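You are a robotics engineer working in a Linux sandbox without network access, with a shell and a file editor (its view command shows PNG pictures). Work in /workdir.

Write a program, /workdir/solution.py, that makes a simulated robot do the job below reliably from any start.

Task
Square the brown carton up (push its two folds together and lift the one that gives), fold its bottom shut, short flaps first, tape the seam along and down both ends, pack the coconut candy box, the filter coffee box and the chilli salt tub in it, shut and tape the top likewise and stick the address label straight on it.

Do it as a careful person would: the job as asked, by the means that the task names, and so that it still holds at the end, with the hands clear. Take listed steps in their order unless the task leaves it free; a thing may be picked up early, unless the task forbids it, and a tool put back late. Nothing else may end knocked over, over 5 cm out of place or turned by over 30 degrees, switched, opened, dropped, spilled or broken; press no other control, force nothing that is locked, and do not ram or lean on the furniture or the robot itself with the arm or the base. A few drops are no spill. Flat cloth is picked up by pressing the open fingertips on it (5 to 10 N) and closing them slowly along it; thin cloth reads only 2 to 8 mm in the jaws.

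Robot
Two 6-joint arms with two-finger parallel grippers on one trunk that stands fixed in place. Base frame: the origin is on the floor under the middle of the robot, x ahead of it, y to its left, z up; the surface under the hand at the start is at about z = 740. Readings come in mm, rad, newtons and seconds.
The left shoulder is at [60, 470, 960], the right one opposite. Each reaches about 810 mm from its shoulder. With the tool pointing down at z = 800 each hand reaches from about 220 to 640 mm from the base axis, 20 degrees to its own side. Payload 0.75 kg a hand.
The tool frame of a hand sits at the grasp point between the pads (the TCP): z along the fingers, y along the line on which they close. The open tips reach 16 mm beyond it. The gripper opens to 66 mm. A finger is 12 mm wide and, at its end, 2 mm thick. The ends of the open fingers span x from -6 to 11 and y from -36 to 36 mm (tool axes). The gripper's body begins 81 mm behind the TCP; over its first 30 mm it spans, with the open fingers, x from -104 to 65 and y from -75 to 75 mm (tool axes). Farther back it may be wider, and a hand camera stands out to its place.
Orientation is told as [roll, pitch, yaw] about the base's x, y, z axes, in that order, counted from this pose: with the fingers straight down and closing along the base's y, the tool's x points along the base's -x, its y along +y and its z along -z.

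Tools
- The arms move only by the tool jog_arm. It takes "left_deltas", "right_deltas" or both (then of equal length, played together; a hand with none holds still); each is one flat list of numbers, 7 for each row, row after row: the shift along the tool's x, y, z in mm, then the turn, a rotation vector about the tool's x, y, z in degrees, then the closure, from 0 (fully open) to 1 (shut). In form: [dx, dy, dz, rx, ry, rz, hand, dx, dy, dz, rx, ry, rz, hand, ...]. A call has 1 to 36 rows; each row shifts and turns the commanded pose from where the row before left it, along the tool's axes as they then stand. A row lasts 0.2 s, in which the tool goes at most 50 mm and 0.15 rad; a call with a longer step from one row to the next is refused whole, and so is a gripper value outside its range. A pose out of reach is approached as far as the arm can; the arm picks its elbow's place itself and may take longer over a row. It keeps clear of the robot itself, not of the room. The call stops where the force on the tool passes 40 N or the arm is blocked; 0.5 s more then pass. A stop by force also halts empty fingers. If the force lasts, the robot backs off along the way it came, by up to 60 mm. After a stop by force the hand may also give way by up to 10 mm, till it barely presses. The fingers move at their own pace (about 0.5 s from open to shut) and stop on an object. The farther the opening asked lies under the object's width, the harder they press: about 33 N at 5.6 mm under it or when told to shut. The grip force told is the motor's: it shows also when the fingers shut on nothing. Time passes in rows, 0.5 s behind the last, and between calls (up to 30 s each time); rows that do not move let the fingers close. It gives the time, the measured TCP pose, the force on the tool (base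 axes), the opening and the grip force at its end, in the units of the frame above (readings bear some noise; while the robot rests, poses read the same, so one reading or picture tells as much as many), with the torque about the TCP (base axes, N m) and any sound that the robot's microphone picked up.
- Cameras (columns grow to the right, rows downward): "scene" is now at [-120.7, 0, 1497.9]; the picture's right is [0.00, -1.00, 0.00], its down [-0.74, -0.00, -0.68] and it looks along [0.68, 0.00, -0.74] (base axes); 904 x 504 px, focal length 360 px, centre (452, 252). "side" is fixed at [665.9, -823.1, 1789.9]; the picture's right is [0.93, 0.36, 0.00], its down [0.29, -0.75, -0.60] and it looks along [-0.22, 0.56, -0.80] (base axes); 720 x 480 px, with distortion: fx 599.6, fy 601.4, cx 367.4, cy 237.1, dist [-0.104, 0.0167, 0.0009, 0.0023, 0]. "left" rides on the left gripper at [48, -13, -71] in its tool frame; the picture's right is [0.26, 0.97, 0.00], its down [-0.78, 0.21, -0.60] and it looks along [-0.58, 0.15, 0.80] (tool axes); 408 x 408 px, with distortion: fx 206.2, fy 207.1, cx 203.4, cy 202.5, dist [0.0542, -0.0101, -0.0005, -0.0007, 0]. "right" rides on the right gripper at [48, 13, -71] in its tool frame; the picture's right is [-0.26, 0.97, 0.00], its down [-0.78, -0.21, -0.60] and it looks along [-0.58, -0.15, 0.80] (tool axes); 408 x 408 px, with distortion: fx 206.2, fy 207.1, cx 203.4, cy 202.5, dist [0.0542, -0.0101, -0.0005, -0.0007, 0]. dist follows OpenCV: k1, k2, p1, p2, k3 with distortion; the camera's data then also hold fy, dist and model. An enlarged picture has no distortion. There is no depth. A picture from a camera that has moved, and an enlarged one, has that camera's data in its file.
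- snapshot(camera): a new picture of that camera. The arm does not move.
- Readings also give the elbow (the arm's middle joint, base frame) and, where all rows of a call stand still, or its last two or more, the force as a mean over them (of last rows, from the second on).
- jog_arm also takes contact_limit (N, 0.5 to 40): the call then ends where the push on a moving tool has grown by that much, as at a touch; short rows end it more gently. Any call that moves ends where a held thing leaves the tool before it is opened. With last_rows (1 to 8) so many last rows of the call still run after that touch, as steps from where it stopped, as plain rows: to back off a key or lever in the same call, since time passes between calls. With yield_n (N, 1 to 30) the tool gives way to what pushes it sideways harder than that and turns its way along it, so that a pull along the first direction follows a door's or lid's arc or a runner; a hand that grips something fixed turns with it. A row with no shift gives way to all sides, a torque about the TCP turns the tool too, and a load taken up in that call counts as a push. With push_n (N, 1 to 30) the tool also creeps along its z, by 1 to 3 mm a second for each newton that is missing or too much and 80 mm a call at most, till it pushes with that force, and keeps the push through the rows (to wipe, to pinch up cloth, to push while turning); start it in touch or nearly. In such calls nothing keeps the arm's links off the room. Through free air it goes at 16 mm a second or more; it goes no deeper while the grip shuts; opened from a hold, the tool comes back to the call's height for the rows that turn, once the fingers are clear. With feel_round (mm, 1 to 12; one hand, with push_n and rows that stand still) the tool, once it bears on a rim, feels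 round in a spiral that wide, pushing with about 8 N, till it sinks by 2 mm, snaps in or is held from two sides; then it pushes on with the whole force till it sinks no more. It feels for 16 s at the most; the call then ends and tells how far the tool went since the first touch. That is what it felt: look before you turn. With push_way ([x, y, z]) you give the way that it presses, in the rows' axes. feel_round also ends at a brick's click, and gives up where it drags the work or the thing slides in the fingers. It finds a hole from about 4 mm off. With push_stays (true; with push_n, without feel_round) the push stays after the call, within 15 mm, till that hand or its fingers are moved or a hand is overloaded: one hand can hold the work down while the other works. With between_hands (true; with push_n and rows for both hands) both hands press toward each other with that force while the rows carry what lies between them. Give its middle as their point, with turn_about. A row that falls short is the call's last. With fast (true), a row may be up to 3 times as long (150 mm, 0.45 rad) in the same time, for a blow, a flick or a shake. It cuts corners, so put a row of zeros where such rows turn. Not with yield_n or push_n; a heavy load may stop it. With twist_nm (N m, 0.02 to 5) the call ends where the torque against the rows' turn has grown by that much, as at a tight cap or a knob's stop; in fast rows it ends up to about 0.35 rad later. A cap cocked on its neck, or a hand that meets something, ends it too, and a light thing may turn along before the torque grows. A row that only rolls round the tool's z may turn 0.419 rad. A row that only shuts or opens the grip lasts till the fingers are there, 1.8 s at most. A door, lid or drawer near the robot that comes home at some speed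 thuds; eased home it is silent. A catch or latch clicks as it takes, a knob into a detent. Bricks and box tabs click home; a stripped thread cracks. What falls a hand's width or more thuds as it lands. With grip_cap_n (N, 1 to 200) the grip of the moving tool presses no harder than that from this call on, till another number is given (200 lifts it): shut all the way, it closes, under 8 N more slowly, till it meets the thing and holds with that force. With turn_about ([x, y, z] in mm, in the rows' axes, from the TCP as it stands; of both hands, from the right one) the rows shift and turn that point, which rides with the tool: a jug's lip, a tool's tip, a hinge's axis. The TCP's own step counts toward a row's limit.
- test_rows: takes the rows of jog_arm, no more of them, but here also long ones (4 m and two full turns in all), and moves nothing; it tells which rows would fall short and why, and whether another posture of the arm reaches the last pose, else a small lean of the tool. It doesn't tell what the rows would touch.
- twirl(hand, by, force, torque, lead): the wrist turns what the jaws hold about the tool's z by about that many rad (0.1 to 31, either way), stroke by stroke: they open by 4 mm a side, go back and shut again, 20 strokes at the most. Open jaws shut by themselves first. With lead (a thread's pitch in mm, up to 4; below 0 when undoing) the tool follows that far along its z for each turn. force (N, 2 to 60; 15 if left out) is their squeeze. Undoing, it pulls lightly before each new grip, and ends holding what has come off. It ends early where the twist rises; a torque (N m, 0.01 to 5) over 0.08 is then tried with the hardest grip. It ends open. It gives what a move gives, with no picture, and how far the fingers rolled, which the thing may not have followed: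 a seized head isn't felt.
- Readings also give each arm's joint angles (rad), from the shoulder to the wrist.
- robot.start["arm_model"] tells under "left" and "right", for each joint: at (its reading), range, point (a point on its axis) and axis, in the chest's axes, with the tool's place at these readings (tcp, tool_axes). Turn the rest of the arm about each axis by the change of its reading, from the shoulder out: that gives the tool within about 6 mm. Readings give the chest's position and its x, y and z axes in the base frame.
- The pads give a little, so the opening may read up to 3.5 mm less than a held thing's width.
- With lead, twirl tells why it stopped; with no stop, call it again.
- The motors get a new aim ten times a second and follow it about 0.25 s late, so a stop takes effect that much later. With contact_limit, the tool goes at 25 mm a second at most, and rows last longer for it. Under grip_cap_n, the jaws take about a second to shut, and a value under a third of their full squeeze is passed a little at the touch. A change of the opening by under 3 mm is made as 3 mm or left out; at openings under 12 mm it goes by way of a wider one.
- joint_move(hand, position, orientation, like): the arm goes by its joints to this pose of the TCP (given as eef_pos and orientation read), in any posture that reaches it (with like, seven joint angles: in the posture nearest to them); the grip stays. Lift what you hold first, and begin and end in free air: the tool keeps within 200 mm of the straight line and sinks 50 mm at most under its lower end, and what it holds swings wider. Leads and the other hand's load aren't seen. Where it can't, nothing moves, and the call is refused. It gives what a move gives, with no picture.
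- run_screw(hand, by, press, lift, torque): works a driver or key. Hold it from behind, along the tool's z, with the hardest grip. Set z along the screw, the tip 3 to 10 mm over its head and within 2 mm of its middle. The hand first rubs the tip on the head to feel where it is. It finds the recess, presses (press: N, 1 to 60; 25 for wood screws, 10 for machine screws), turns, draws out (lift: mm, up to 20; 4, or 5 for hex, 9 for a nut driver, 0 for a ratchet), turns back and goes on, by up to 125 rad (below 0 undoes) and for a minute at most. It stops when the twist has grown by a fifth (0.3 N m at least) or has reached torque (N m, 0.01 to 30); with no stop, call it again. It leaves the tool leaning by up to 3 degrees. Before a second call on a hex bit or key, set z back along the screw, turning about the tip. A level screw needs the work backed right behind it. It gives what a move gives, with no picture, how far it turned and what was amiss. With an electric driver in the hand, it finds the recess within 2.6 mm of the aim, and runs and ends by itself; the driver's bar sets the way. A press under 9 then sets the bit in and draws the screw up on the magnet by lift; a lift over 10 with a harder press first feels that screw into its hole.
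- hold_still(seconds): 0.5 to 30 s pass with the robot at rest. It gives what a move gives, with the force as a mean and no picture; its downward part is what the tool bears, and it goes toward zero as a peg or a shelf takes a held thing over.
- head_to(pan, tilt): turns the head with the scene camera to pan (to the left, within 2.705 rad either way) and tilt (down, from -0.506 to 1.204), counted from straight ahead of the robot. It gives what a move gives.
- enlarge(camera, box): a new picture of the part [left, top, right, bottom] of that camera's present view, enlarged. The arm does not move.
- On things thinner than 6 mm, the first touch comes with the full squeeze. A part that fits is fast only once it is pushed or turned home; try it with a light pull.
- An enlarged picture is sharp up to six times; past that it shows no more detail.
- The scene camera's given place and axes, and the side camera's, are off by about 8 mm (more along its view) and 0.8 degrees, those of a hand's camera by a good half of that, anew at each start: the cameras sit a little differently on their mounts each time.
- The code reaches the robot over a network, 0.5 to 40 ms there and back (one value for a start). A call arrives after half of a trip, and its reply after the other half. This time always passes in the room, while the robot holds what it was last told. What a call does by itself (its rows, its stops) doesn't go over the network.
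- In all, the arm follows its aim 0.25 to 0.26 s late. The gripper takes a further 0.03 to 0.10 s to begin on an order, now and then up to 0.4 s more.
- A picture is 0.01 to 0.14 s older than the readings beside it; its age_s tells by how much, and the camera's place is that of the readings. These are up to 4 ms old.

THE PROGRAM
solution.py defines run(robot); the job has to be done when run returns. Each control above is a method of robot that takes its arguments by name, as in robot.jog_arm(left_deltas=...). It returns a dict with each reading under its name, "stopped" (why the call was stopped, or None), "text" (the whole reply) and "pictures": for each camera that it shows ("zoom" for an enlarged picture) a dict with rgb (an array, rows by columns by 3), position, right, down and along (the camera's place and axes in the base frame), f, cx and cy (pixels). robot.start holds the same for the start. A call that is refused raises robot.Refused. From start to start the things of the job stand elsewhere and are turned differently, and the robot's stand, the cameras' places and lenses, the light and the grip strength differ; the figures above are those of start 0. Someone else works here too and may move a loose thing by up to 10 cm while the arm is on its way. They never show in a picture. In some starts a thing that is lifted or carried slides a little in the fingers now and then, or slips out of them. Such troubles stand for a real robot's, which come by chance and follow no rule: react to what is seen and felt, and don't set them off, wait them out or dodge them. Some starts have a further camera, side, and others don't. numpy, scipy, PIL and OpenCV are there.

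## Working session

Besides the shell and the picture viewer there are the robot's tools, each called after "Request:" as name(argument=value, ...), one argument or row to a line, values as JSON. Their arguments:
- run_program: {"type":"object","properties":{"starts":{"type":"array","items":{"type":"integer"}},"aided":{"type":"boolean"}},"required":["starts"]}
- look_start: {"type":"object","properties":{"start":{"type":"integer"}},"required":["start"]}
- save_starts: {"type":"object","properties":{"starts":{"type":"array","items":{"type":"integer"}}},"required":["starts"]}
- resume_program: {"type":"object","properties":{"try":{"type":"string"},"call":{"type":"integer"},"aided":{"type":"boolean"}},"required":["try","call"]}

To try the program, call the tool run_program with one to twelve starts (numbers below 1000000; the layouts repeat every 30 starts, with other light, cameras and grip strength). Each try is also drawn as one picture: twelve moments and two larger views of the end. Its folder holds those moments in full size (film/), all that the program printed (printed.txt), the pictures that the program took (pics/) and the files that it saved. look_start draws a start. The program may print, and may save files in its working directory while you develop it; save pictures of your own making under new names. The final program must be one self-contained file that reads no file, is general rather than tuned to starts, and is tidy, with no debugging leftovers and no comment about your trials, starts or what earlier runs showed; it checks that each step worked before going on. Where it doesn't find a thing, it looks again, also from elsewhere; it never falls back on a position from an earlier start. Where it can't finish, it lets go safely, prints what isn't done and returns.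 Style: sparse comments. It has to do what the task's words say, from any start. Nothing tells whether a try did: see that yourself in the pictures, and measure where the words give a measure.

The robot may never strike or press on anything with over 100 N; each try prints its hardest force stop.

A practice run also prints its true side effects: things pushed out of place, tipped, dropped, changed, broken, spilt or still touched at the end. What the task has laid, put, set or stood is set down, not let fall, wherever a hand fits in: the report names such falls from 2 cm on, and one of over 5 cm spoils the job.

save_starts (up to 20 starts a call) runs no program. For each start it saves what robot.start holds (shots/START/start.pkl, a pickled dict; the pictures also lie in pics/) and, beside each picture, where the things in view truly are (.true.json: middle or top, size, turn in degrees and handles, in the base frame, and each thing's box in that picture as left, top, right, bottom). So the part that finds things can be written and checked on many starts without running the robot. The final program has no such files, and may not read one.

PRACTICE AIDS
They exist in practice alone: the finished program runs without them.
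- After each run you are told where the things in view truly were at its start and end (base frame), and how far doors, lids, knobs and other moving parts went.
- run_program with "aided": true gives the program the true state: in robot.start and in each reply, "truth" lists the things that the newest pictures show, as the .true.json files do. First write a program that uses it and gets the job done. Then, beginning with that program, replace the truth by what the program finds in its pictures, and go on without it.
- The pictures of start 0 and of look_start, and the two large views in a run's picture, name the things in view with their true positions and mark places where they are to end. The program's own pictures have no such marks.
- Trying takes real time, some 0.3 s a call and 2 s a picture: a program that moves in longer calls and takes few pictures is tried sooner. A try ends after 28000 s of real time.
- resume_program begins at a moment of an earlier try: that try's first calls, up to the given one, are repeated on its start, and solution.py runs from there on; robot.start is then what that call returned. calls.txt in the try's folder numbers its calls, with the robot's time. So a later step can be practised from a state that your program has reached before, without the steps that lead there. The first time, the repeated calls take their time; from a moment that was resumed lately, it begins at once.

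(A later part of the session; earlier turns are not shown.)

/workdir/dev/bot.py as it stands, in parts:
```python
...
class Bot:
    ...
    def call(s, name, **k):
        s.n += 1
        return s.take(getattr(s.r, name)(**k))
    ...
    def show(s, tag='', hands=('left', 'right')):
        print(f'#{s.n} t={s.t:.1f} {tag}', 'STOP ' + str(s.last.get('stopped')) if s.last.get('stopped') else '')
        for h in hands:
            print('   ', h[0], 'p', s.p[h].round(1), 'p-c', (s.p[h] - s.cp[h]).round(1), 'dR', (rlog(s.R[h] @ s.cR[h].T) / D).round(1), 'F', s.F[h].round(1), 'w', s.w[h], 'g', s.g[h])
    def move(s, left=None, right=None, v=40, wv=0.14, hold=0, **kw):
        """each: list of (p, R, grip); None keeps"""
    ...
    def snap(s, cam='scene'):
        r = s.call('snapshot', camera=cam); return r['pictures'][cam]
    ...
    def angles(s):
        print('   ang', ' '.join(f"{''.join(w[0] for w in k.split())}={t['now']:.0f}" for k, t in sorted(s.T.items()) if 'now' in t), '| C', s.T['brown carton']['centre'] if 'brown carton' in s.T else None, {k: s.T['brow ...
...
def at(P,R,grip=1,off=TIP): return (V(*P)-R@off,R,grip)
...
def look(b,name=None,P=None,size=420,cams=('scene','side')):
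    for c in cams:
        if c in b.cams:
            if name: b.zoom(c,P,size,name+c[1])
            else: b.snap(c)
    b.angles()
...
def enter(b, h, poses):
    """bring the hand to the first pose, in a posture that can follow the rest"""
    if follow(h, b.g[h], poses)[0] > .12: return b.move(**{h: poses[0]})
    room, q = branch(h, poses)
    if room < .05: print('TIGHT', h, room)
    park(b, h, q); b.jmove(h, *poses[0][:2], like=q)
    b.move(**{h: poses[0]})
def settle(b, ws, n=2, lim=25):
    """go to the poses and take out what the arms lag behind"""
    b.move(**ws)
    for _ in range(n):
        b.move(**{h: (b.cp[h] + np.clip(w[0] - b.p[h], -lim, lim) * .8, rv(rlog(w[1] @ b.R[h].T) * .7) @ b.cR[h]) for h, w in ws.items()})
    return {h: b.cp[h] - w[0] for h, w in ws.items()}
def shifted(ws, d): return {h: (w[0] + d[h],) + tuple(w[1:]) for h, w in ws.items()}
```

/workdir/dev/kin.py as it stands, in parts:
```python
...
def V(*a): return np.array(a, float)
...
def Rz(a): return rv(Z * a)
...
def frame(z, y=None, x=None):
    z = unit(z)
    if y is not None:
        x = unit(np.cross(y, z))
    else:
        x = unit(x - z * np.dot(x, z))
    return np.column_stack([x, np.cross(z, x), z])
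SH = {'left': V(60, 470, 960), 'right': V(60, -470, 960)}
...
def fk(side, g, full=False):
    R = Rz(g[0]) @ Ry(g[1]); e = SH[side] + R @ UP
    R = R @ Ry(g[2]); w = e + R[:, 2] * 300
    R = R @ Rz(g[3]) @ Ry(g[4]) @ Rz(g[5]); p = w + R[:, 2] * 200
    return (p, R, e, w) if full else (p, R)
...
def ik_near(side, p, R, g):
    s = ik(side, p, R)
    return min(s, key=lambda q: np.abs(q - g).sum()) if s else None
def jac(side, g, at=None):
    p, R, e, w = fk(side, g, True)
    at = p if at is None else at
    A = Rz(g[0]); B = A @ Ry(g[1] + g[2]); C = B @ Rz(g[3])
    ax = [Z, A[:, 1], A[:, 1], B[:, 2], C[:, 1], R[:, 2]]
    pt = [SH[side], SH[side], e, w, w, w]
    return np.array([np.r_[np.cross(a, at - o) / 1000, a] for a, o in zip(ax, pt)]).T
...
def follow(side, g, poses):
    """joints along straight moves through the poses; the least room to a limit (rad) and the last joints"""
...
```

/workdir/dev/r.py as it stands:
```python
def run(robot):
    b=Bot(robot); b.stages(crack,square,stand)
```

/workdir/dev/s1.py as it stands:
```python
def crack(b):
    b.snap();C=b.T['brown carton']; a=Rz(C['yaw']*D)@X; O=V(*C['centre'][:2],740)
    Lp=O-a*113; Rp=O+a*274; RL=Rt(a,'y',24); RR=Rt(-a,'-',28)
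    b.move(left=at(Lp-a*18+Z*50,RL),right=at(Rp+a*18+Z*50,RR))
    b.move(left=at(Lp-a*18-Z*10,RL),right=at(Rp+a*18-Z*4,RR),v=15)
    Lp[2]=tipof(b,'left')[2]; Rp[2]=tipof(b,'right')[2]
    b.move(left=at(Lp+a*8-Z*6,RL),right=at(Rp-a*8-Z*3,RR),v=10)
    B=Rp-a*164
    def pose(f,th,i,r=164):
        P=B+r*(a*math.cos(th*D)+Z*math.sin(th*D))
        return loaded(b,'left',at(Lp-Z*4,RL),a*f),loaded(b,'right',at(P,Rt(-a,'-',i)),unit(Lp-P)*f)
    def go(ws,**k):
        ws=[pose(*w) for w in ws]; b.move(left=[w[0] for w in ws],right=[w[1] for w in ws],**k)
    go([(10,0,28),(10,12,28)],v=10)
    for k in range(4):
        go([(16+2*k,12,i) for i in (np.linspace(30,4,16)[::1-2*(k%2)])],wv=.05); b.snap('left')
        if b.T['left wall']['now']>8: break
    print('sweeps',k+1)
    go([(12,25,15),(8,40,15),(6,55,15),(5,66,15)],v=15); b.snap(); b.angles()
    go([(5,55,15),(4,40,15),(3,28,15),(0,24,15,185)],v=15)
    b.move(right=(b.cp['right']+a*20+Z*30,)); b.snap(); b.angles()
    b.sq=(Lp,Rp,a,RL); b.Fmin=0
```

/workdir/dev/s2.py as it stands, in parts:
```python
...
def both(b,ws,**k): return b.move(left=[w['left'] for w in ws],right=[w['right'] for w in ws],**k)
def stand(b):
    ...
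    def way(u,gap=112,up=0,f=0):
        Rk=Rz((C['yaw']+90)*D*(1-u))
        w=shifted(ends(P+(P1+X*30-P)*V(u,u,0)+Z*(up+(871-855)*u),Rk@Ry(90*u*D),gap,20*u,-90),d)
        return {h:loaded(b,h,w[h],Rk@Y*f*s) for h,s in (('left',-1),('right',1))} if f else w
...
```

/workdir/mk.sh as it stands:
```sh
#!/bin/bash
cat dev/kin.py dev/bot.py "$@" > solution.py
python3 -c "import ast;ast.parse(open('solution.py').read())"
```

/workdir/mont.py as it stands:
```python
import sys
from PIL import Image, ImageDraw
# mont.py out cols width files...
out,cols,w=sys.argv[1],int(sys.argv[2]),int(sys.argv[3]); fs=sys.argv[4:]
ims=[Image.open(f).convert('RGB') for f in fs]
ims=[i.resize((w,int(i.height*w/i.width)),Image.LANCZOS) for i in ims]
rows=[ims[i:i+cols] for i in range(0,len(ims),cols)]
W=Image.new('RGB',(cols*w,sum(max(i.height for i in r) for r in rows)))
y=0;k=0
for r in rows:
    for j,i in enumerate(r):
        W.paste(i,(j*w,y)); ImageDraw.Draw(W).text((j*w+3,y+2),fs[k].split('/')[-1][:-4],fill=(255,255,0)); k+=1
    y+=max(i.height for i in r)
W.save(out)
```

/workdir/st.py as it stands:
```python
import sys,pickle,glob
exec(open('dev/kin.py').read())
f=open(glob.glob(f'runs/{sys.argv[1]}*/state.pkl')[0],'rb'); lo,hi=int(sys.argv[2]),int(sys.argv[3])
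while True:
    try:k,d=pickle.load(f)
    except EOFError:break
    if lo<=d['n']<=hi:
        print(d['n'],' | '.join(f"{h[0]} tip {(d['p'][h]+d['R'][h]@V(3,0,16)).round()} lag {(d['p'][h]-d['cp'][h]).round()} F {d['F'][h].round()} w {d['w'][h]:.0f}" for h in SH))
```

Request:
resume_program(
  try="runs/027_start16",
  call=27,
  aided=true,
)

```text
start 16: the program ran to its end; ended at 84 s after 27 calls; force stops 0; side effects: parcel is still touched; picture: runs/030_start16/film.png
truly, at the start (base frame, mm): brown carton middle [450.0, -120.0, 742.0], turned -90.0 degrees; coconut candy box middle [414.0, 209.0, 757.0], turned 0.0 degrees; brown carton inside top [405.0, -120.0, 823.0], turned -90.0 degrees; filter coffee box middle [431.0, 281.0, 760.0], turned 179.0 degrees; chilli salt tub middle [314.0, 302.0, 763.0], turned 32.0 degrees; address label middle [555.0, 160.0, 815.0], turned -90.0 degrees; brown carton left bottom flap middle [363.0, -90.0, 748.0], turned to 0.0 degrees (shut 90.0, open 0.0); brown carton front bottom flap middle [359.0, -120.0, 742.0], turned to 0.0 degrees (shut 90.0, open 0.0); brown carton left wall middle [450.0, -90.0, 748.0], turned to 2.0 degrees (shut 90.0, open 0.0); brown carton back bottom flap middle [359.0, -280.0, 751.0], turned to 0.0 degrees (shut 90.0, open 0.0); brown carton left top flap middle [537.0, -90.0, 748.0], turned to 0.0 degrees (shut 90.0, open 0.0); brown carton back wall middle [450.0, -280.0, 751.0], turned to 178.0 degrees (shut 90.0, open 0.0); brown carton right bottom flap middle [363.0, -310.0, 745.0], turned to -0.0 degrees (shut 90.0, open 0.0); brown carton front top flap middle [541.0, -120.0, 742.0], turned to 0.0 degrees (shut 90.0, open 0.0); label feeder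 middle [581.0, 160.0, 777.0], turned -90.0 degrees; brown carton right wall middle [450.0, -310.0, 745.0], turned to 2.0 degrees (shut 90.0, open 0.0)
truly, at the end (base frame, mm): brown carton middle [210.0, -133.0, 865.0], turned -109.0 degrees; coconut candy box middle [414.0, 209.0, 757.0], turned 0.0 degrees; brown carton inside top [284.0, -160.0, 914.0], turned -109.0 degrees; filter coffee box middle [431.0, 281.0, 760.0], turned 179.0 degrees; chilli salt tub middle [314.0, 302.0, 763.0], turned 32.0 degrees; address label middle [555.0, 160.0, 815.0], turned -90.0 degrees; brown carton left bottom flap middle [316.0, -61.0, 958.0], turned to 0.6 degrees (shut 90.0, open 0.0); brown carton left wall middle [321.0, -60.0, 871.0], turned to 85.0 degrees (shut 90.0, open 0.0); brown carton right wall middle [248.0, -272.0, 867.0], turned to 85.0 degrees (shut 90.0, open 0.0); brown carton back wall middle [359.0, -199.0, 873.0], turned to 95.0 degrees (shut 90.0, open 0.0); brown carton right bottom flap middle [243.0, -272.0, 954.0], turned to -0.1 degrees (shut 90.0, open 0.0); brown carton back bottom flap middle [354.0, -199.0, 964.0], turned to 0.1 degrees (shut 90.0, open 0.0); brown carton left top flap middle [326.0, -60.0, 784.0], turned to -0.2 degrees (shut 90.0, open 0.0); brown carton right top flap middle [253.0, -271.0, 780.0], turned to 1.3 degrees (shut 90.0, open 0.0); brown carton back top flap middle [364.0, -199.0, 782.0], turned to -0.1 degrees (shut 90.0, open 0.0); brown carton front bottom flap middle [205.0, -133.0, 956.0], turned to 0.8 degrees (shut 90.0, open 0.0)
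truly, parts that move: brown carton left bottom flap turns from 90 (shut) to 0 (open) degrees: 0 at the start, 0 to 0.6 on the way, 0.6 at the end; brown carton front bottom flap turns from 90 (shut) to 0 (open) degrees: 0 at the start, 0 to 0.9 on the way, 0.8 at the end; brown carton left wall turns from 90 (shut) to 0 (open) degrees: 2 at the start, 2 to 94.9 on the way, 85 at the end; brown carton back bottom flap turns from 90 (shut) to 0 (open) degrees: 0 at the start, 0 to 0.1 on the way, 0.1 at the end; brown carton left top flap turns from 90 (shut) to 0 (open) degrees: 0 at the start, -0.2 to 0 on the way, -0.2 at the end; brown carton back wall turns from 90 (shut) to 0 (open) degrees: 178 at the start, 85.1 to 178 on the way, 95 at the end; brown carton right bottom flap turns from 90 (shut) to 0 (open) degrees: -0 at the start, -0.1 to -0 on the way, -0.1 at the end; brown carton front top flap turns from 90 (shut) to 0 (open) degrees: 0 at the start, 0 to 0.6 on the way, 0.6 at the end
restored ../027_start16/state.pkl 27 ['crack', 'square']
TIGHT right 0.01751015121226196
   ang bbf=-0 btf=0 bw=89 fbf=1 ftf=0 lbf=-0 ltf=-0 lw=91 rbf=-0 rtf=-0 rw=91 | C [369.0, -224.0, 742.0] {'yaw': -89.0, 'tilt': 0}
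#42 t=71.1  
    l p [363.5 -98.5 852.7] p-c [ 18.6  16.4 -16.3] dR [1.6 0.9 2.2] F [-5.9 18.5  5.5] w 62.2 g [-0.9   0.95  1.49  0.78 -1.    1.09]
    r p [ 368.3 -361.   851. ] p-c [  2.3 -12.6  -7. ] dR [-0.   0.9 -2.2] F [  4.7 -12.5  -7.5] w 62.2 g [-0.28  0.75  2.12 -1.87 -1.66 -1.29]
   ang bbf=-0 btf=0 bw=85 fbf=1 ftf=0 lbf=-0 ltf=-0 lw=95 rbf=-0 rtf=-0 rw=95 | C [304.0, -199.0, 869.0] {'yaw': -88.0, 'tilt': 46}
#44 t=74.4  
    l p [380.7 -69.7 946.9] p-c [ 26.   15.9 -28.3] dR [2.5 1.3 3. ] F [ 7.3  3.  -6.6] w 62.2 g [-0.87  0.61  1.66  0.88 -0.72  0.14]
    r p [ 380.3 -335.5  958.5] p-c [  9.1 -19.1  -7.4] dR [ 0.   0.9 -3.5] F [  4.1 -16.1  -6.5] w 61.8 g [-0.21  0.27  2.29 -1.71 -1.51 -0.2 ]
   ang bbf=0 btf=0 bw=92 fbf=1 ftf=0 lbf=0 ltf=-0 lw=88 rbf=-0 rtf=2 rw=88 | C [212.0, -138.0, 866.0] {'yaw': -109.0, 'tilt': 85}
#47 t=76.8  
    l p [367.2 -55.9 960.5] p-c [ -4.    1.4 -26.9] dR [ 2.3  1.4 -0.1] F [-2.1  0.9 -5.7] w 62.2 g [-0.82  0.54  1.56  1.56 -0.73 -1.22]
    r p [ 379.9 -284.7  971. ] p-c [-3.4 -1.7 -8.9] dR [-0.1  1.5 -0.2] F [-3.8  0.  -2.6] w 62.2 g [-0.01  0.18  2.16 -1.85 -1.38  0.85]
   ang bbf=0 btf=-0 bw=94 fbf=1 ftf=0 lbf=1 ltf=-0 lw=86 rbf=-0 rtf=1 rw=86 | C [209.0, -133.0, 865.0] {'yaw': -109.0, 'tilt': 87}
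#49 t=80.2  
    l p [371.1 -57.4 875.2] p-c [-0.7  0.7 -7.6] dR [ 0.7  0.3 -0.2] F [ 1.2 -2.8  3.5] w 62.2 g [-0.82  0.73  1.58  1.3  -0.78 -0.86]
    r p [ 386.8 -286.6  873.4] p-c [ 3.6 -3.5  0.7] dR [-0.1  0.3 -1.2] F [ 4.5 -1.8  5.2] w 61.8 g [-0.02  0.46  2.18 -1.77 -1.29  0.53]
   ang bbf=0 btf=-0 bw=95 fbf=1 ftf=1 lbf=1 ltf=-0 lw=85 rbf=-0 rtf=1 rw=85 | C [210.0, -133.0, 865.0] {'yaw': -109.0, 'tilt': 87}
MARK stand call 54 t 84.0
```

```bash
cd /workdir; python3 - <<'EOF'
s=open('dev/s2.py').read()
s=s.replace('f=9','f=16').replace('gap,20*u,-90','gap,5,-90')
s=s.replace("both(b,[way(u,up=up,f=16) for u,up in ups[4:]],v=20,wv=.1); look(b,'s1',P1); b.show()","for u,up in ups[4:]: both(b,[way(u,up=up,f=16)],v=20,wv=.1); look(b,'s1%d'%(u*6),P1+Z*60,cams=('scene',)); b.show()")
open('dev/s2.py','w').write(s)
EOF
./mk.sh dev/s1.py dev/s2.py dev/r.py
```

```text
(no output)
```

Request:
resume_program(
  try="runs/027_start16",
  call=27,
  aided=true,
)

```text
start 16: the program ran to its end; ended at 86 s after 30 calls; force stops 0; side effects: none; picture: runs/031_start16/film.png
truly, at the start (base frame, mm): brown carton middle [450.0, -120.0, 742.0], turned -90.0 degrees; coconut candy box middle [414.0, 209.0, 757.0], turned 0.0 degrees; brown carton inside top [405.0, -120.0, 823.0], turned -90.0 degrees; filter coffee box middle [431.0, 281.0, 760.0], turned 179.0 degrees; chilli salt tub middle [314.0, 302.0, 763.0], turned 32.0 degrees; address label middle [555.0, 160.0, 815.0], turned -90.0 degrees; brown carton left bottom flap middle [363.0, -90.0, 748.0], turned to 0.0 degrees (shut 90.0, open 0.0); brown carton front bottom flap middle [359.0, -120.0, 742.0], turned to 0.0 degrees (shut 90.0, open 0.0); brown carton left wall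 middle [450.0, -90.0, 748.0], turned to 2.0 degrees (shut 90.0, open 0.0); brown carton back bottom flap middle [359.0, -280.0, 751.0], turned to 0.0 degrees (shut 90.0, open 0.0); brown carton left top flap middle [537.0, -90.0, 748.0], turned to 0.0 degrees (shut 90.0, open 0.0); brown carton back wall middle [450.0, -280.0, 751.0], turned to 178.0 degrees (shut 90.0, open 0.0); brown carton right bottom flap middle [363.0, -310.0, 745.0], turned to -0.0 degrees (shut 90.0, open 0.0); brown carton front top flap middle [541.0, -120.0, 742.0], turned to 0.0 degrees (shut 90.0, open 0.0); label feeder middle [581.0, 160.0, 777.0], turned -90.0 degrees; brown carton right wall middle [450.0, -310.0, 745.0], turned to 2.0 degrees (shut 90.0, open 0.0)
truly, at the end (base frame, mm): brown carton middle [267.0, -159.0, 871.0], turned -94.0 degrees; coconut candy box middle [414.0, 209.0, 757.0], turned 0.0 degrees; brown carton inside top [349.0, -166.0, 916.0], turned -94.0 degrees; filter coffee box middle [431.0, 281.0, 760.0], turned 179.0 degrees; chilli salt tub middle [314.0, 302.0, 763.0], turned 32.0 degrees; address label middle [555.0, 160.0, 815.0], turned -90.0 degrees; brown carton right wall middle [341.0, -270.0, 871.0], turned to 94.7 degrees (shut 90.0, open 0.0); brown carton left bottom flap middle [358.0, -47.0, 959.0], turned to -0.0 degrees (shut 90.0, open 0.0); brown carton left wall middle [358.0, -47.0, 871.0], turned to 94.7 degrees (shut 90.0, open 0.0); brown carton right bottom flap middle [341.0, -270.0, 959.0], turned to 0.0 degrees (shut 90.0, open 0.0); brown carton right top flap middle [341.0, -270.0, 784.0], turned to -0.0 degrees (shut 90.0, open 0.0); brown carton left top flap middle [358.0, -47.0, 784.0], turned to 0.0 degrees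 (shut 90.0, open 0.0); brown carton back wall middle [431.0, -159.0, 871.0], turned to 85.3 degrees (shut 90.0, open 0.0); brown carton back bottom flap middle [431.0, -159.0, 963.0], turned to -0.0 degrees (shut 90.0, open 0.0); brown carton front bottom flap middle [268.0, -159.0, 963.0], turned to 0.9 degrees (shut 90.0, open 0.0); brown carton back top flap middle [431.0, -159.0, 780.0], turned to -0.4 degrees (shut 90.0, open 0.0)
truly, parts that move: brown carton left bottom flap turns from 90 (shut) to 0 (open) degrees: 0 at the start, 0 to 0 on the way, -0 at the end; brown carton front bottom flap turns from 90 (shut) to 0 (open) degrees: 0 at the start, 0 to 0.9 on the way, 0.9 at the end; brown carton left wall turns from 90 (shut) to 0 (open) degrees: 2 at the start, 2 to 100.8 on the way, 94.7 at the end; brown carton back bottom flap turns from 90 (shut) to 0 (open) degrees: 0 at the start, 0 to 0 on the way, -0 at the end; brown carton left top flap turns from 90 (shut) to 0 (open) degrees: 0 at the start, 0 to 0 on the way, 0 at the end; brown carton back wall turns from 90 (shut) to 0 (open) degrees: 178 at the start, 79.2 to 178 on the way, 85.3 at the end; brown carton right bottom flap turns from 90 (shut) to 0 (open) degrees: -0 at the start, -0 to -0 on the way, 0 at the end; brown carton front top flap turns from 90 (shut) to 0 (open) degrees: 0 at the start, 0 to 1.3 on the way, 1.3 at the end
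4.1] F [-6.7 24.3  6.4] w 62.2 g [-0.93  0.93  1.54  0.63 -0.97  1.19]
    r p [ 366.4 -360.8  851.3] p-c [  7.6 -21.3  -6.2] dR [ 0.   0.8 -3.8] F [  1.9 -18.5  -6. ] w 62.2 g [-0.29  0.73  2.19 -1.81 -1.62 -1.33]
   ang bbf=-0 btf=0 bw=80 fbf=1 ftf=0 lbf=-0 ltf=-0 lw=100 rbf=-0 rtf=-0 rw=100 | C [303.0, -199.0, 869.0] {'yaw': -91.0, 'tilt': 46}
#44 t=74.3  
    l p [384.4 -69.2 948.7] p-c [ 43.3  24.3 -27.1] dR [2.3 1.5 5.3] F [ 8.4  8.  -5.9] w 62.2 g [-0.84  0.65  1.63  0.9  -0.83  0.13]
    r p [ 375.3 -332.8  954.8] p-c [  7.9 -24.8  -9.8] dR [ 0.1  1.4 -4.3] F [ -5.1 -19.4  -6.8] w 61.8 g [-0.2   0.34  2.26 -1.73 -1.6  -0.22]
   ang bbf=-0 btf=0 bw=80 fbf=1 ftf=0 lbf=-0 ltf=-0 lw=100 rbf=-0 rtf=-0 rw=100 | C [288.0, -188.0, 894.0] {'yaw': -92.0, 'tilt': 62}
#46 t=75.5  
    l p [389.7 -58.  950.9] p-c [ 43.6  25.8 -28.1] dR [2.7 1.5 5.3] F [ 8.3  8.6 -6.2] w 62.2 g [-0.81  0.64  1.64  0.99 -0.85 -0.19]
    r p [ 378.8 -322.   957.7] p-c [  8.2 -24.6 -10.6] dR [-0.1  1.7 -4. ] F [ -4.7 -19.1  -5.8] w 61.4 g [-0.16  0.33  2.24 -1.72 -1.58  0.07]
   ang bbf=-0 btf=0 bw=80 fbf=1 ftf=0 lbf=-0 ltf=-0 lw=100 rbf=-0 rtf=-0 rw=100 | C [280.0, -179.0, 923.0] {'yaw': -94.0, 'tilt': 77}
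#48 t=77.0  
    l p [392.9 -48.2 954.4] p-c [ 41.6  25.9 -27.5] dR [2.3 1.1 5.2] F [ 9.8  6.9 -5.6] w 62.2 g [-0.78  0.62  1.64  1.05 -0.88 -0.49]
    r p [ 382.6 -312.5  960.9] p-c [  8.5 -25.7 -10.8] dR [-0.3  1.5 -4.1] F [ -4.6 -19.   -5.8] w 61.8 g [-0.13  0.33  2.22 -1.71 -1.56  0.36]
   ang bbf=-0 btf=0 bw=83 fbf=1 ftf=0 lbf=-0 ltf=-0 lw=97 rbf=-0 rtf=-0 rw=97 | C [276.0, -168.0, 955.0] {'yaw': -94.0, 'tilt': 92}
#50 t=78.4  
    l p [393.7 -38.6 953.3] p-c [ 37.   25.9 -31.1] dR [2.8 1.8 4.6] F [ 3.  12.5 -6.2] w 62.2 g [-0.75  0.62  1.64  1.13 -0.92 -0.81]
    r p [ 387.2 -303.4  964.6] p-c [  9.6 -27.2 -10.1] dR [-0.7  1.4 -4.2] F [ -6.  -18.9  -2.8] w 61.8 g [-0.1   0.32  2.19 -1.7  -1.55  0.65]
   ang bbf=-0 btf=0 bw=79 fbf=1 ftf=0 lbf=-0 ltf=-0 lw=101 rbf=-0 rtf=-0 rw=101 | C [276.0, -166.0, 878.0] {'yaw': -97.0, 'tilt': 91}
#52 t=81.7  
    l p [395.9 -35.7 866.4] p-c [ 38.2  29.8 -14.3] dR [1.5 1.7 5.1] F [-4.6 21.9  6.8] w 62.2 g [-0.75  0.83  1.62  0.99 -1.03 -0.58]
    r p [ 388.3 -296.6  869.4] p-c [ 10.9 -20.4   1.9] dR [ 0.5 -0.  -3.6] F [ -6.2 -15.   10. ] w 62.2 g [-0.08  0.64  2.15 -1.67 -1.53  0.35]
   ang bbf=-0 btf=-0 bw=85 fbf=1 ftf=1 lbf=-0 ltf=0 lw=95 rbf=0 rtf=-0 rw=95 | C [267.0, -159.0, 871.0] {'yaw': -94.0, 'tilt': 90}
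MARK stand call 57 t 85.9
```

```bash
cd /workdir
cat > dev/s3.py <<'EOF'
def box(b):
    T=b.T; C=T['brown carton']; yaw=(C['yaw']+90)*D
    P=(V(*T['left wall']['centre'])+V(*T['right wall']['centre']))/2
    return P,Rz(yaw)
def shorts(b):
    b.snap(); P,Rc=box(b); P=P+Z*47
    def way(ang,r,inc):
        out={}
        for h,s in (('left',1),('right',-1)):
            o=Rc@Y*s; e=Z*math.cos(ang*D)-o*math.sin(ang*D); nrm=o*math.cos(ang*D)+Z*math.sin(ang*D)
            out[h]=at(P+o*110+e*r+nrm*3,frame(-o*math.cos(inc*D)-Z*math.sin(inc*D),x=-Z))
        return out
    w0=[way(-40,80,25),way(-15,50,25)]; ws=[way(a,45,25+max(0,a-20)*.2) for a in (0,20,40,60,80,98)]
    for h in SH: enter(b,h,[w[h] for w in w0+ws])
    d=settle(b,w0[1],1)
    for T in (.5,3,10,30,30):
        both(b,[shifted(w,d) for w in ws[0 if T<1 else 3:]],v=12); b.snap(); b.angles(); b.call('hold_still',seconds=T)
        both(b,[shifted(w,d) for w in ws[::-1][:5]],v=20); b.snap(); print('held',T,end=''); b.angles()
EOF
sed -i 's/stand)/stand,shorts)/' dev/r.py; ./mk.sh dev/s1.py dev/s2.py dev/s3.py dev/r.py
```

```text
(no output)
```

Request:
resume_program(
  try="runs/031_start16",
  call=57,
  aided=true,
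)

```text
start 16: the program ran to its end; ended at 186 s after 31 calls; force stops 0; side effects: parcel left bottom is still touched; parcel back bottom is still touched; picture: runs/032_start16/film.png
truly, at the start (base frame, mm): brown carton middle [450.0, -120.0, 742.0], turned -90.0 degrees; coconut candy box middle [414.0, 209.0, 757.0], turned 0.0 degrees; brown carton inside top [405.0, -120.0, 823.0], turned -90.0 degrees; filter coffee box middle [431.0, 281.0, 760.0], turned 179.0 degrees; chilli salt tub middle [314.0, 302.0, 763.0], turned 32.0 degrees; address label middle [555.0, 160.0, 815.0], turned -90.0 degrees; brown carton left bottom flap middle [363.0, -90.0, 748.0], turned to 0.0 degrees (shut 90.0, open 0.0); brown carton front bottom flap middle [359.0, -120.0, 742.0], turned to 0.0 degrees (shut 90.0, open 0.0); brown carton left wall middle [450.0, -90.0, 748.0], turned to 2.0 degrees (shut 90.0, open 0.0); brown carton back bottom flap middle [359.0, -280.0, 751.0], turned to 0.0 degrees (shut 90.0, open 0.0); brown carton left top flap middle [537.0, -90.0, 748.0], turned to 0.0 degrees (shut 90.0, open 0.0); brown carton back wall middle [450.0, -280.0, 751.0], turned to 178.0 degrees (shut 90.0, open 0.0); brown carton right bottom flap middle [363.0, -310.0, 745.0], turned to -0.0 degrees (shut 90.0, open 0.0); brown carton front top flap middle [541.0, -120.0, 742.0], turned to 0.0 degrees (shut 90.0, open 0.0); label feeder middle [581.0, 160.0, 777.0], turned -90.0 degrees; brown carton right wall middle [450.0, -310.0, 745.0], turned to 2.0 degrees (shut 90.0, open 0.0)
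truly, at the end (base frame, mm): brown carton middle [342.0, -206.0, 872.0], turned -22.0 degrees; coconut candy box middle [414.0, 209.0, 757.0], turned 0.0 degrees; brown carton inside top [373.0, -130.0, 916.0], turned -22.0 degrees; filter coffee box middle [431.0, 281.0, 760.0], turned 179.0 degrees; chilli salt tub middle [314.0, 302.0, 763.0], turned 32.0 degrees; address label middle [555.0, 160.0, 815.0], turned -90.0 degrees; brown carton front bottom flap middle [342.0, -207.0, 963.0], turned to -0.9 degrees (shut 90.0, open 0.0); brown carton left bottom flap middle [300.0, -109.0, 959.0], turned to -1.1 degrees (shut 90.0, open 0.0); brown carton back bottom flap middle [464.0, -97.0, 963.0], turned to -0.5 degrees (shut 90.0, open 0.0); brown carton left wall middle [300.0, -109.0, 872.0], turned to 62.9 degrees (shut 90.0, open 0.0); brown carton back wall middle [464.0, -97.0, 872.0], turned to 117.1 degrees (shut 90.0, open 0.0); brown carton front top flap middle [342.0, -205.0, 780.0], turned to 0.5 degrees (shut 90.0, open 0.0); brown carton right bottom flap middle [506.0, -194.0, 959.0], turned to 1.2 degrees (shut 90.0, open 0.0); brown carton left top flap middle [300.0, -109.0, 785.0], turned to -0.0 degrees (shut 90.0, open 0.0); brown carton right wall middle [507.0, -194.0, 871.0], turned to 62.9 degrees (shut 90.0, open 0.0); brown carton back top flap middle [464.0, -97.0, 780.0], turned to -0.8 degrees (shut 90.0, open 0.0)
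truly, parts that move: brown carton left bottom flap turns from 90 (shut) to 0 (open) degrees: 0 at the start, -1.1 to 1.9 on the way, -1.1 at the end; brown carton front bottom flap turns from 90 (shut) to 0 (open) degrees: 0 at the start, -1.4 to 0.9 on the way, -0.9 at the end; brown carton left wall turns from 90 (shut) to 0 (open) degrees: 2 at the start, 2 to 100.8 on the way, 62.9 at the end; brown carton back bottom flap turns from 90 (shut) to 0 (open) degrees: 0 at the start, -1.3 to 0 on the way, -0.5 at the end; brown carton left top flap turns from 90 (shut) to 0 (open) degrees: 0 at the start, 0 to 0 on the way, -0 at the end; brown carton back wall turns from 90 (shut) to 0 (open) degrees: 178 at the start, 79.2 to 178 on the way, 117.1 at the end; brown carton right bottom flap turns from 90 (shut) to 0 (open) degrees: -0 at the start, -0 to 1.5 on the way, 1.2 at the end; brown carton front top flap turns from 90 (shut) to 0 (open) degrees: 0 at the start, -0.3 to 1.3 on the way, 0.5 at the end
restored ../031_start16/state.pkl 57 ['crack', 'square', 'stand']
   ang bbf=-1 btf=-0 bw=145 fbf=-1 ftf=1 lbf=2 ltf=0 lw=35 rbf=2 rtf=-0 rw=35 | C [267.0, -121.0, 871.0] {'yaw': -58.0, 'tilt': 90}
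held 0.5   ang bbf=-1 btf=-0 bw=123 fbf=-1 ftf=1 lbf=1 ltf=-0 lw=57 rbf=1 rtf=-0 rw=57 | C [269.0, -151.0, 879.0] {'yaw': -52.0, 'tilt': 85}
   ang bbf=-1 btf=-0 bw=135 fbf=-1 ftf=-0 lbf=1 ltf=-0 lw=45 rbf=1 rtf=-0 rw=45 | C [285.0, -175.0, 871.0] {'yaw': -39.0, 'tilt': 90}
held 3   ang bbf=-1 btf=-0 bw=119 fbf=-1 ftf=-0 lbf=0 ltf=-0 lw=61 rbf=1 rtf=-0 rw=61 | C [301.0, -189.0, 875.0] {'yaw': -37.0, 'tilt': 89}
   ang bbf=-1 btf=-0 bw=128 fbf=-1 ftf=0 lbf=0 ltf=-0 lw=52 rbf=1 rtf=-0 rw=52 | C [313.0, -206.0, 871.0] {'yaw': -27.0, 'tilt': 90}
held 10   ang bbf=-1 btf=-0 bw=117 fbf=-1 ftf=0 lbf=-0 ltf=-0 lw=63 rbf=1 rtf=-0 rw=63 | C [325.0, -201.0, 872.0] {'yaw': -28.0, 'tilt': 90}
   ang bbf=-1 btf=-1 bw=125 fbf=-1 ftf=0 lbf=-1 ltf=-0 lw=55 rbf=1 rtf=-0 rw=55 | C [333.0, -216.0, 871.0] {'yaw': -21.0, 'tilt': 90}
held 30   ang bbf=-1 btf=-0 bw=116 fbf=-1 ftf=0 lbf=-1 ltf=-0 lw=64 rbf=1 rtf=-0 rw=64 | C [334.0, -213.0, 871.0] {'yaw': -25.0, 'tilt': 90}
   ang bbf=-0 btf=-1 bw=125 fbf=-1 ftf=0 lbf=-1 ltf=-0 lw=55 rbf=1 rtf=-0 rw=55 | C [340.0, -219.0, 871.0] {'yaw': -18.0, 'tilt': 90}
held 30   ang bbf=-0 btf=-1 bw=117 fbf=-1 ftf=0 lbf=-1 ltf=-0 lw=63 rbf=1 rtf=-0 rw=63 | C [342.0, -206.0, 872.0] {'yaw': -22.0, 'tilt': 90}
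MARK shorts call 88 t 185.9
```

```bash
cd /workdir; ls runs/032_start16/film runs/032_start16/pics | head -40; python3 st.py 032 57 70; python3 - <<'EOF'
from PIL import Image
import glob
fs=sorted(glob.glob('/workdir/runs/032_start16/pics/*scene.png'))[-11:][:4]
for i,f in enumerate(fs): Image.open(f).crop((330,130,730,400)).save(f'/workdir/v/c{i}.png'); print(f)
EOF
python3 mont.py v/a.png 2 700 v/c[0-3].png
```

```text
runs/032_start16/film:
00_49s.png
01_64s.png
02_76s.png
03_86s.png
04_93s.png
05_98s.png
06_103s.png
07_115s.png
08_119s.png
09_151s.png
10_183s.png
11_186s.png

runs/032_start16/pics:
074_scene.json
074_scene.png
081_scene.json
081_scene.png
084_scene.json
084_scene.png
086_scene.json
086_scene.png
089_scene.json
089_scene.png
091_scene.json
091_scene.png
095_scene.json
095_scene.png
097_scene.json
097_scene.png
101_scene.json
101_scene.png
103_scene.json
103_scene.png
107_scene.json
107_scene.png
59 l tip [360.   9. 955.] lag [ -0.   4. -22.] F [-1.  2. -5.] w 0 | r tip [ 387. -339.  906.] lag [-3.  1. -9.] F [ 1.  1. -6.] w 62
60 l tip [360.   9. 955.] lag [ -0.   4. -22.] F [-0.  1. -6.] w 0 | r tip [ 339. -324.  972.] lag [ 1. -2. -5.] F [ 6. -2. -2.] w 0
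61 l tip [356. -29. 953.] lag [ -2.   4. -12.] F [-8.  8.  0.] w 0 | r tip [ 340. -286.  964.] lag [-0. -2. -2.] F [ 1. -1.  4.] w 0
62 l tip [359. -31. 958.] lag [ -0.   5. -17.] F [-4.  6. -1.] w 0 | r tip [ 340. -284.  963.] lag [-1. -2. -3.] F [-0. -1.  2.] w 0
63 l tip [360. -89. 913.] lag [  4.   7. -11.] F [-8. 12.  2.] w 0 | r tip [ 342. -226.  909.] lag [-3. -4. -7.] F [-7. -5.  0.] w 0
66 l tip [358. -65. 948.] lag [  0.  -0. -22.] F [  9. -11.  -3.] w 0 | r tip [ 342. -253.  954.] lag [-1.  0. -8.] F [ 8.  1. -2.] w 0
68 l tip [360. -89. 913.] lag [  4.   7. -11.] F [-7. 11.  2.] w 0 | r tip [ 341. -224.  909.] lag [-5. -3. -6.] F [-6. -3. -0.] w 0
/workdir/runs/032_start16/pics/074_scene.png
/workdir/runs/032_start16/pics/081_scene.png
/workdir/runs/032_start16/pics/084_scene.png
/workdir/runs/032_start16/pics/086_scene.png
```

View /workdir/v/a.png

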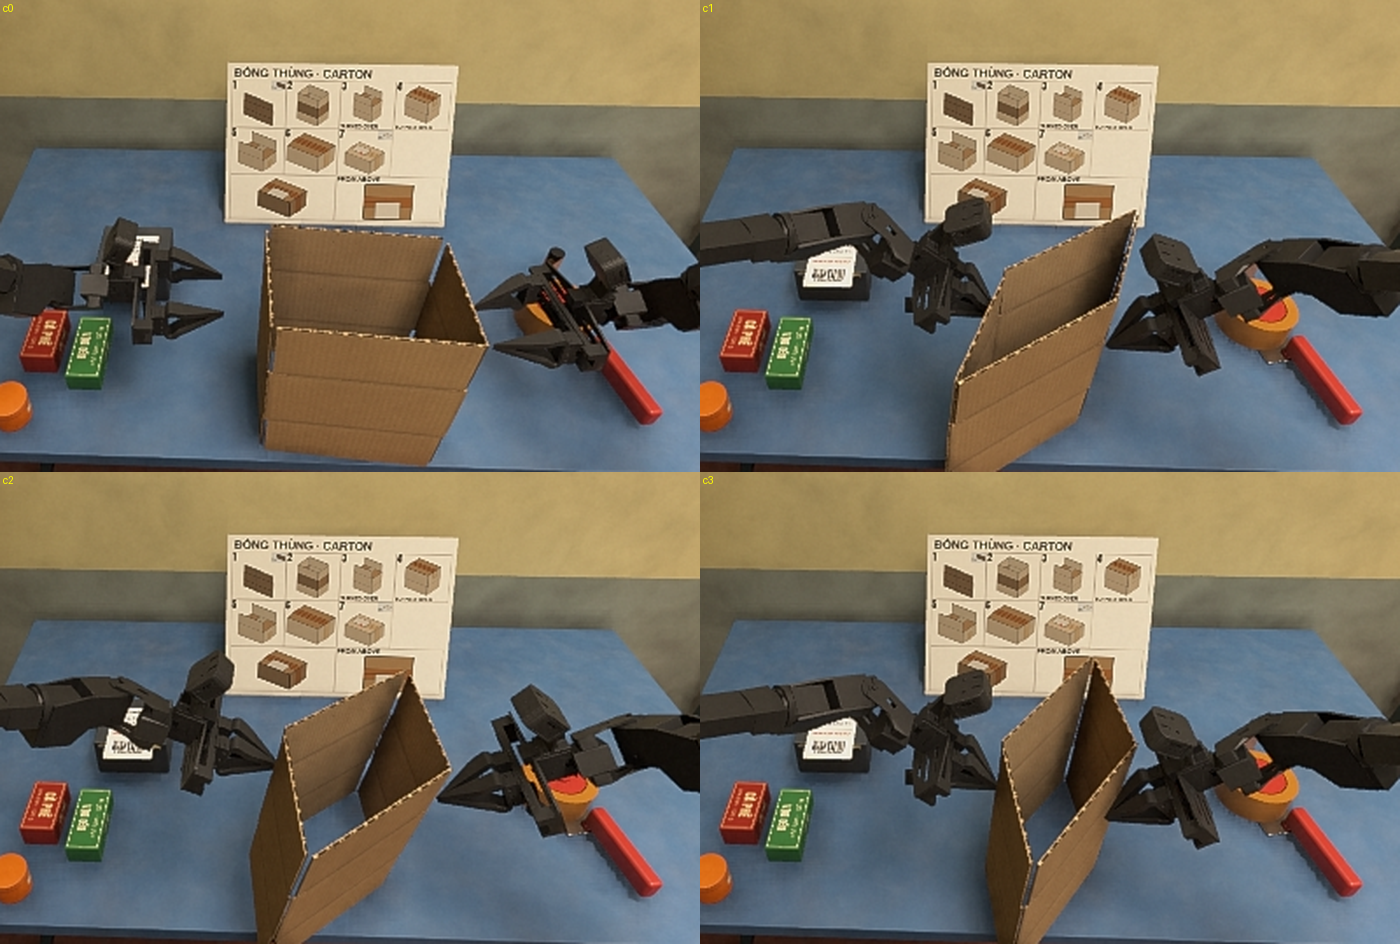

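```bash
cd /workdir; cat > fitlag.py <<'EOF'
import sys,pickle,glob
exec(open('dev/kin.py').read())
rows=[]
for fn in sorted(glob.glob('runs/0[12345]*/state.pkl')):
    f=open(fn,'rb'); prev=None; st=int(fn.split('start')[1].split('/')[0])
    while True:
        try:k,d=pickle.load(f)
        except EOFError:break
        if prev is not None:
            for h in SH:
                q=ik_near(h,d['cp'][h],d['cR'][h],d['g'][h]); q0=ik_near(h,prev['cp'][h],prev['cR'][h],prev['g'][h]); qm=ik_near(h,d['p'][h],d['R'][h],d['g'][h])
                if q is None or q0 is None or qm is None: continue
                if np.abs(q-q0).max()<.03 or np.linalg.norm(d['F'][h])>14 or d['p'][h][2]<800: continue
                if np.abs(qm-q).max()>.08 or np.abs(qm-q).max()<1e-4: continue
                rows.append((st,h,q,qm-q,q-q0,d['F'][h],d['g'][h]-qm))
        prev=d
print(len(rows))
def grav(q):
    p,R,e,w=fk('left',q,True); o=SH['left']; u=Rz(q[0])@X
    return np.array([(e-o)@u,(w-e)@u,R[:,2]@u*200])/1000,R,u
for j in range(6):
    A=[];y=[]
    for st,h,q,l,dq,F,_ in rows:
        if abs(dq[j])<.03: continue
        g,R,u=grav(q); J=jac(h,q,fk(h,q)[0]-R[:,2]*90)
        A.append([np.sign(dq[j]),J[2,j],np.sign(dq[j])*abs(J[2,j]),g[0]*(j==1),1]); y.append(l[j])
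    A=np.array(A);y=np.array(y); c=np.linalg.lstsq(A,y,rcond=None)[0]
    print(j,len(y),(c*1000).round(1),'sd %.1f -> %.1f mrad'%(y.std()*1e3,(y-A@c).std()*1e3))
print('model-vs-read joints',np.array([r[6] for r in rows]).std(0)*1e3,np.array([r[6] for r in rows]).mean(0)*1e3)
EOF
python3 fitlag.py
```

```text
233
0 193 [-6.6  0.   0.   0.  -3.5] sd 14.5 -> 13.0 mrad
1 168 [ -0.1 -37.3 -22.7  10.5  -9.3] sd 12.9 -> 8.8 mrad
2 175 [ -1.6 -63.6 -22.6   0.  -10.6] sd 10.8 -> 6.5 mrad
3 160 [-5.3 40.1 62.5  0.   3.8] sd 12.2 -> 11.7 mrad
4 163 [ -3.5 -21.8  11.3   0.    2.5] sd 6.0 -> 5.0 mrad
5 170 [-5.5  0.  -0.   0.  -6.1] sd 10.7 -> 9.2 mrad
model-vs-read joints [0.83 0.84 1.03 1.36 1.28 1.41] [ 0.26  0.38 -0.11  0.11  0.31 -0.44]
```

```bash
cd /workdir; cat > dev/e8.py <<'EOF'
def run(robot):
    b=Bot(robot); rng=np.random.default_rng(int(abs(b.p['left'][0])*10))
    for i in range(70):
        ws={}
        for h,s in (('left',1),('right',-1)):
            while True:
                q=ik_near(h,b.cp[h],b.cR[h],b.g[h])+rng.normal(size=6)*V(.25,.25,.35,.4,.35,.5)*rng.choice([.15,1])
                p,R,e,w=fk(h,q,True)
                if q[4]>.35 and abs(q[3])<2 and 900<p[2]<1200 and w[2]>950 and p[1]*s>130 and w[1]*s>150 and p[1]*s<600 and 280<p[0]<520 and 200<w[0]<600 and follow(h,b.g[h],[(p,R)])[0]>.2: break
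            ws[h]=(p,R,1)
        b.move(**ws)
EOF
./mk.sh dev/e8.py
```

```text
(no output)
```

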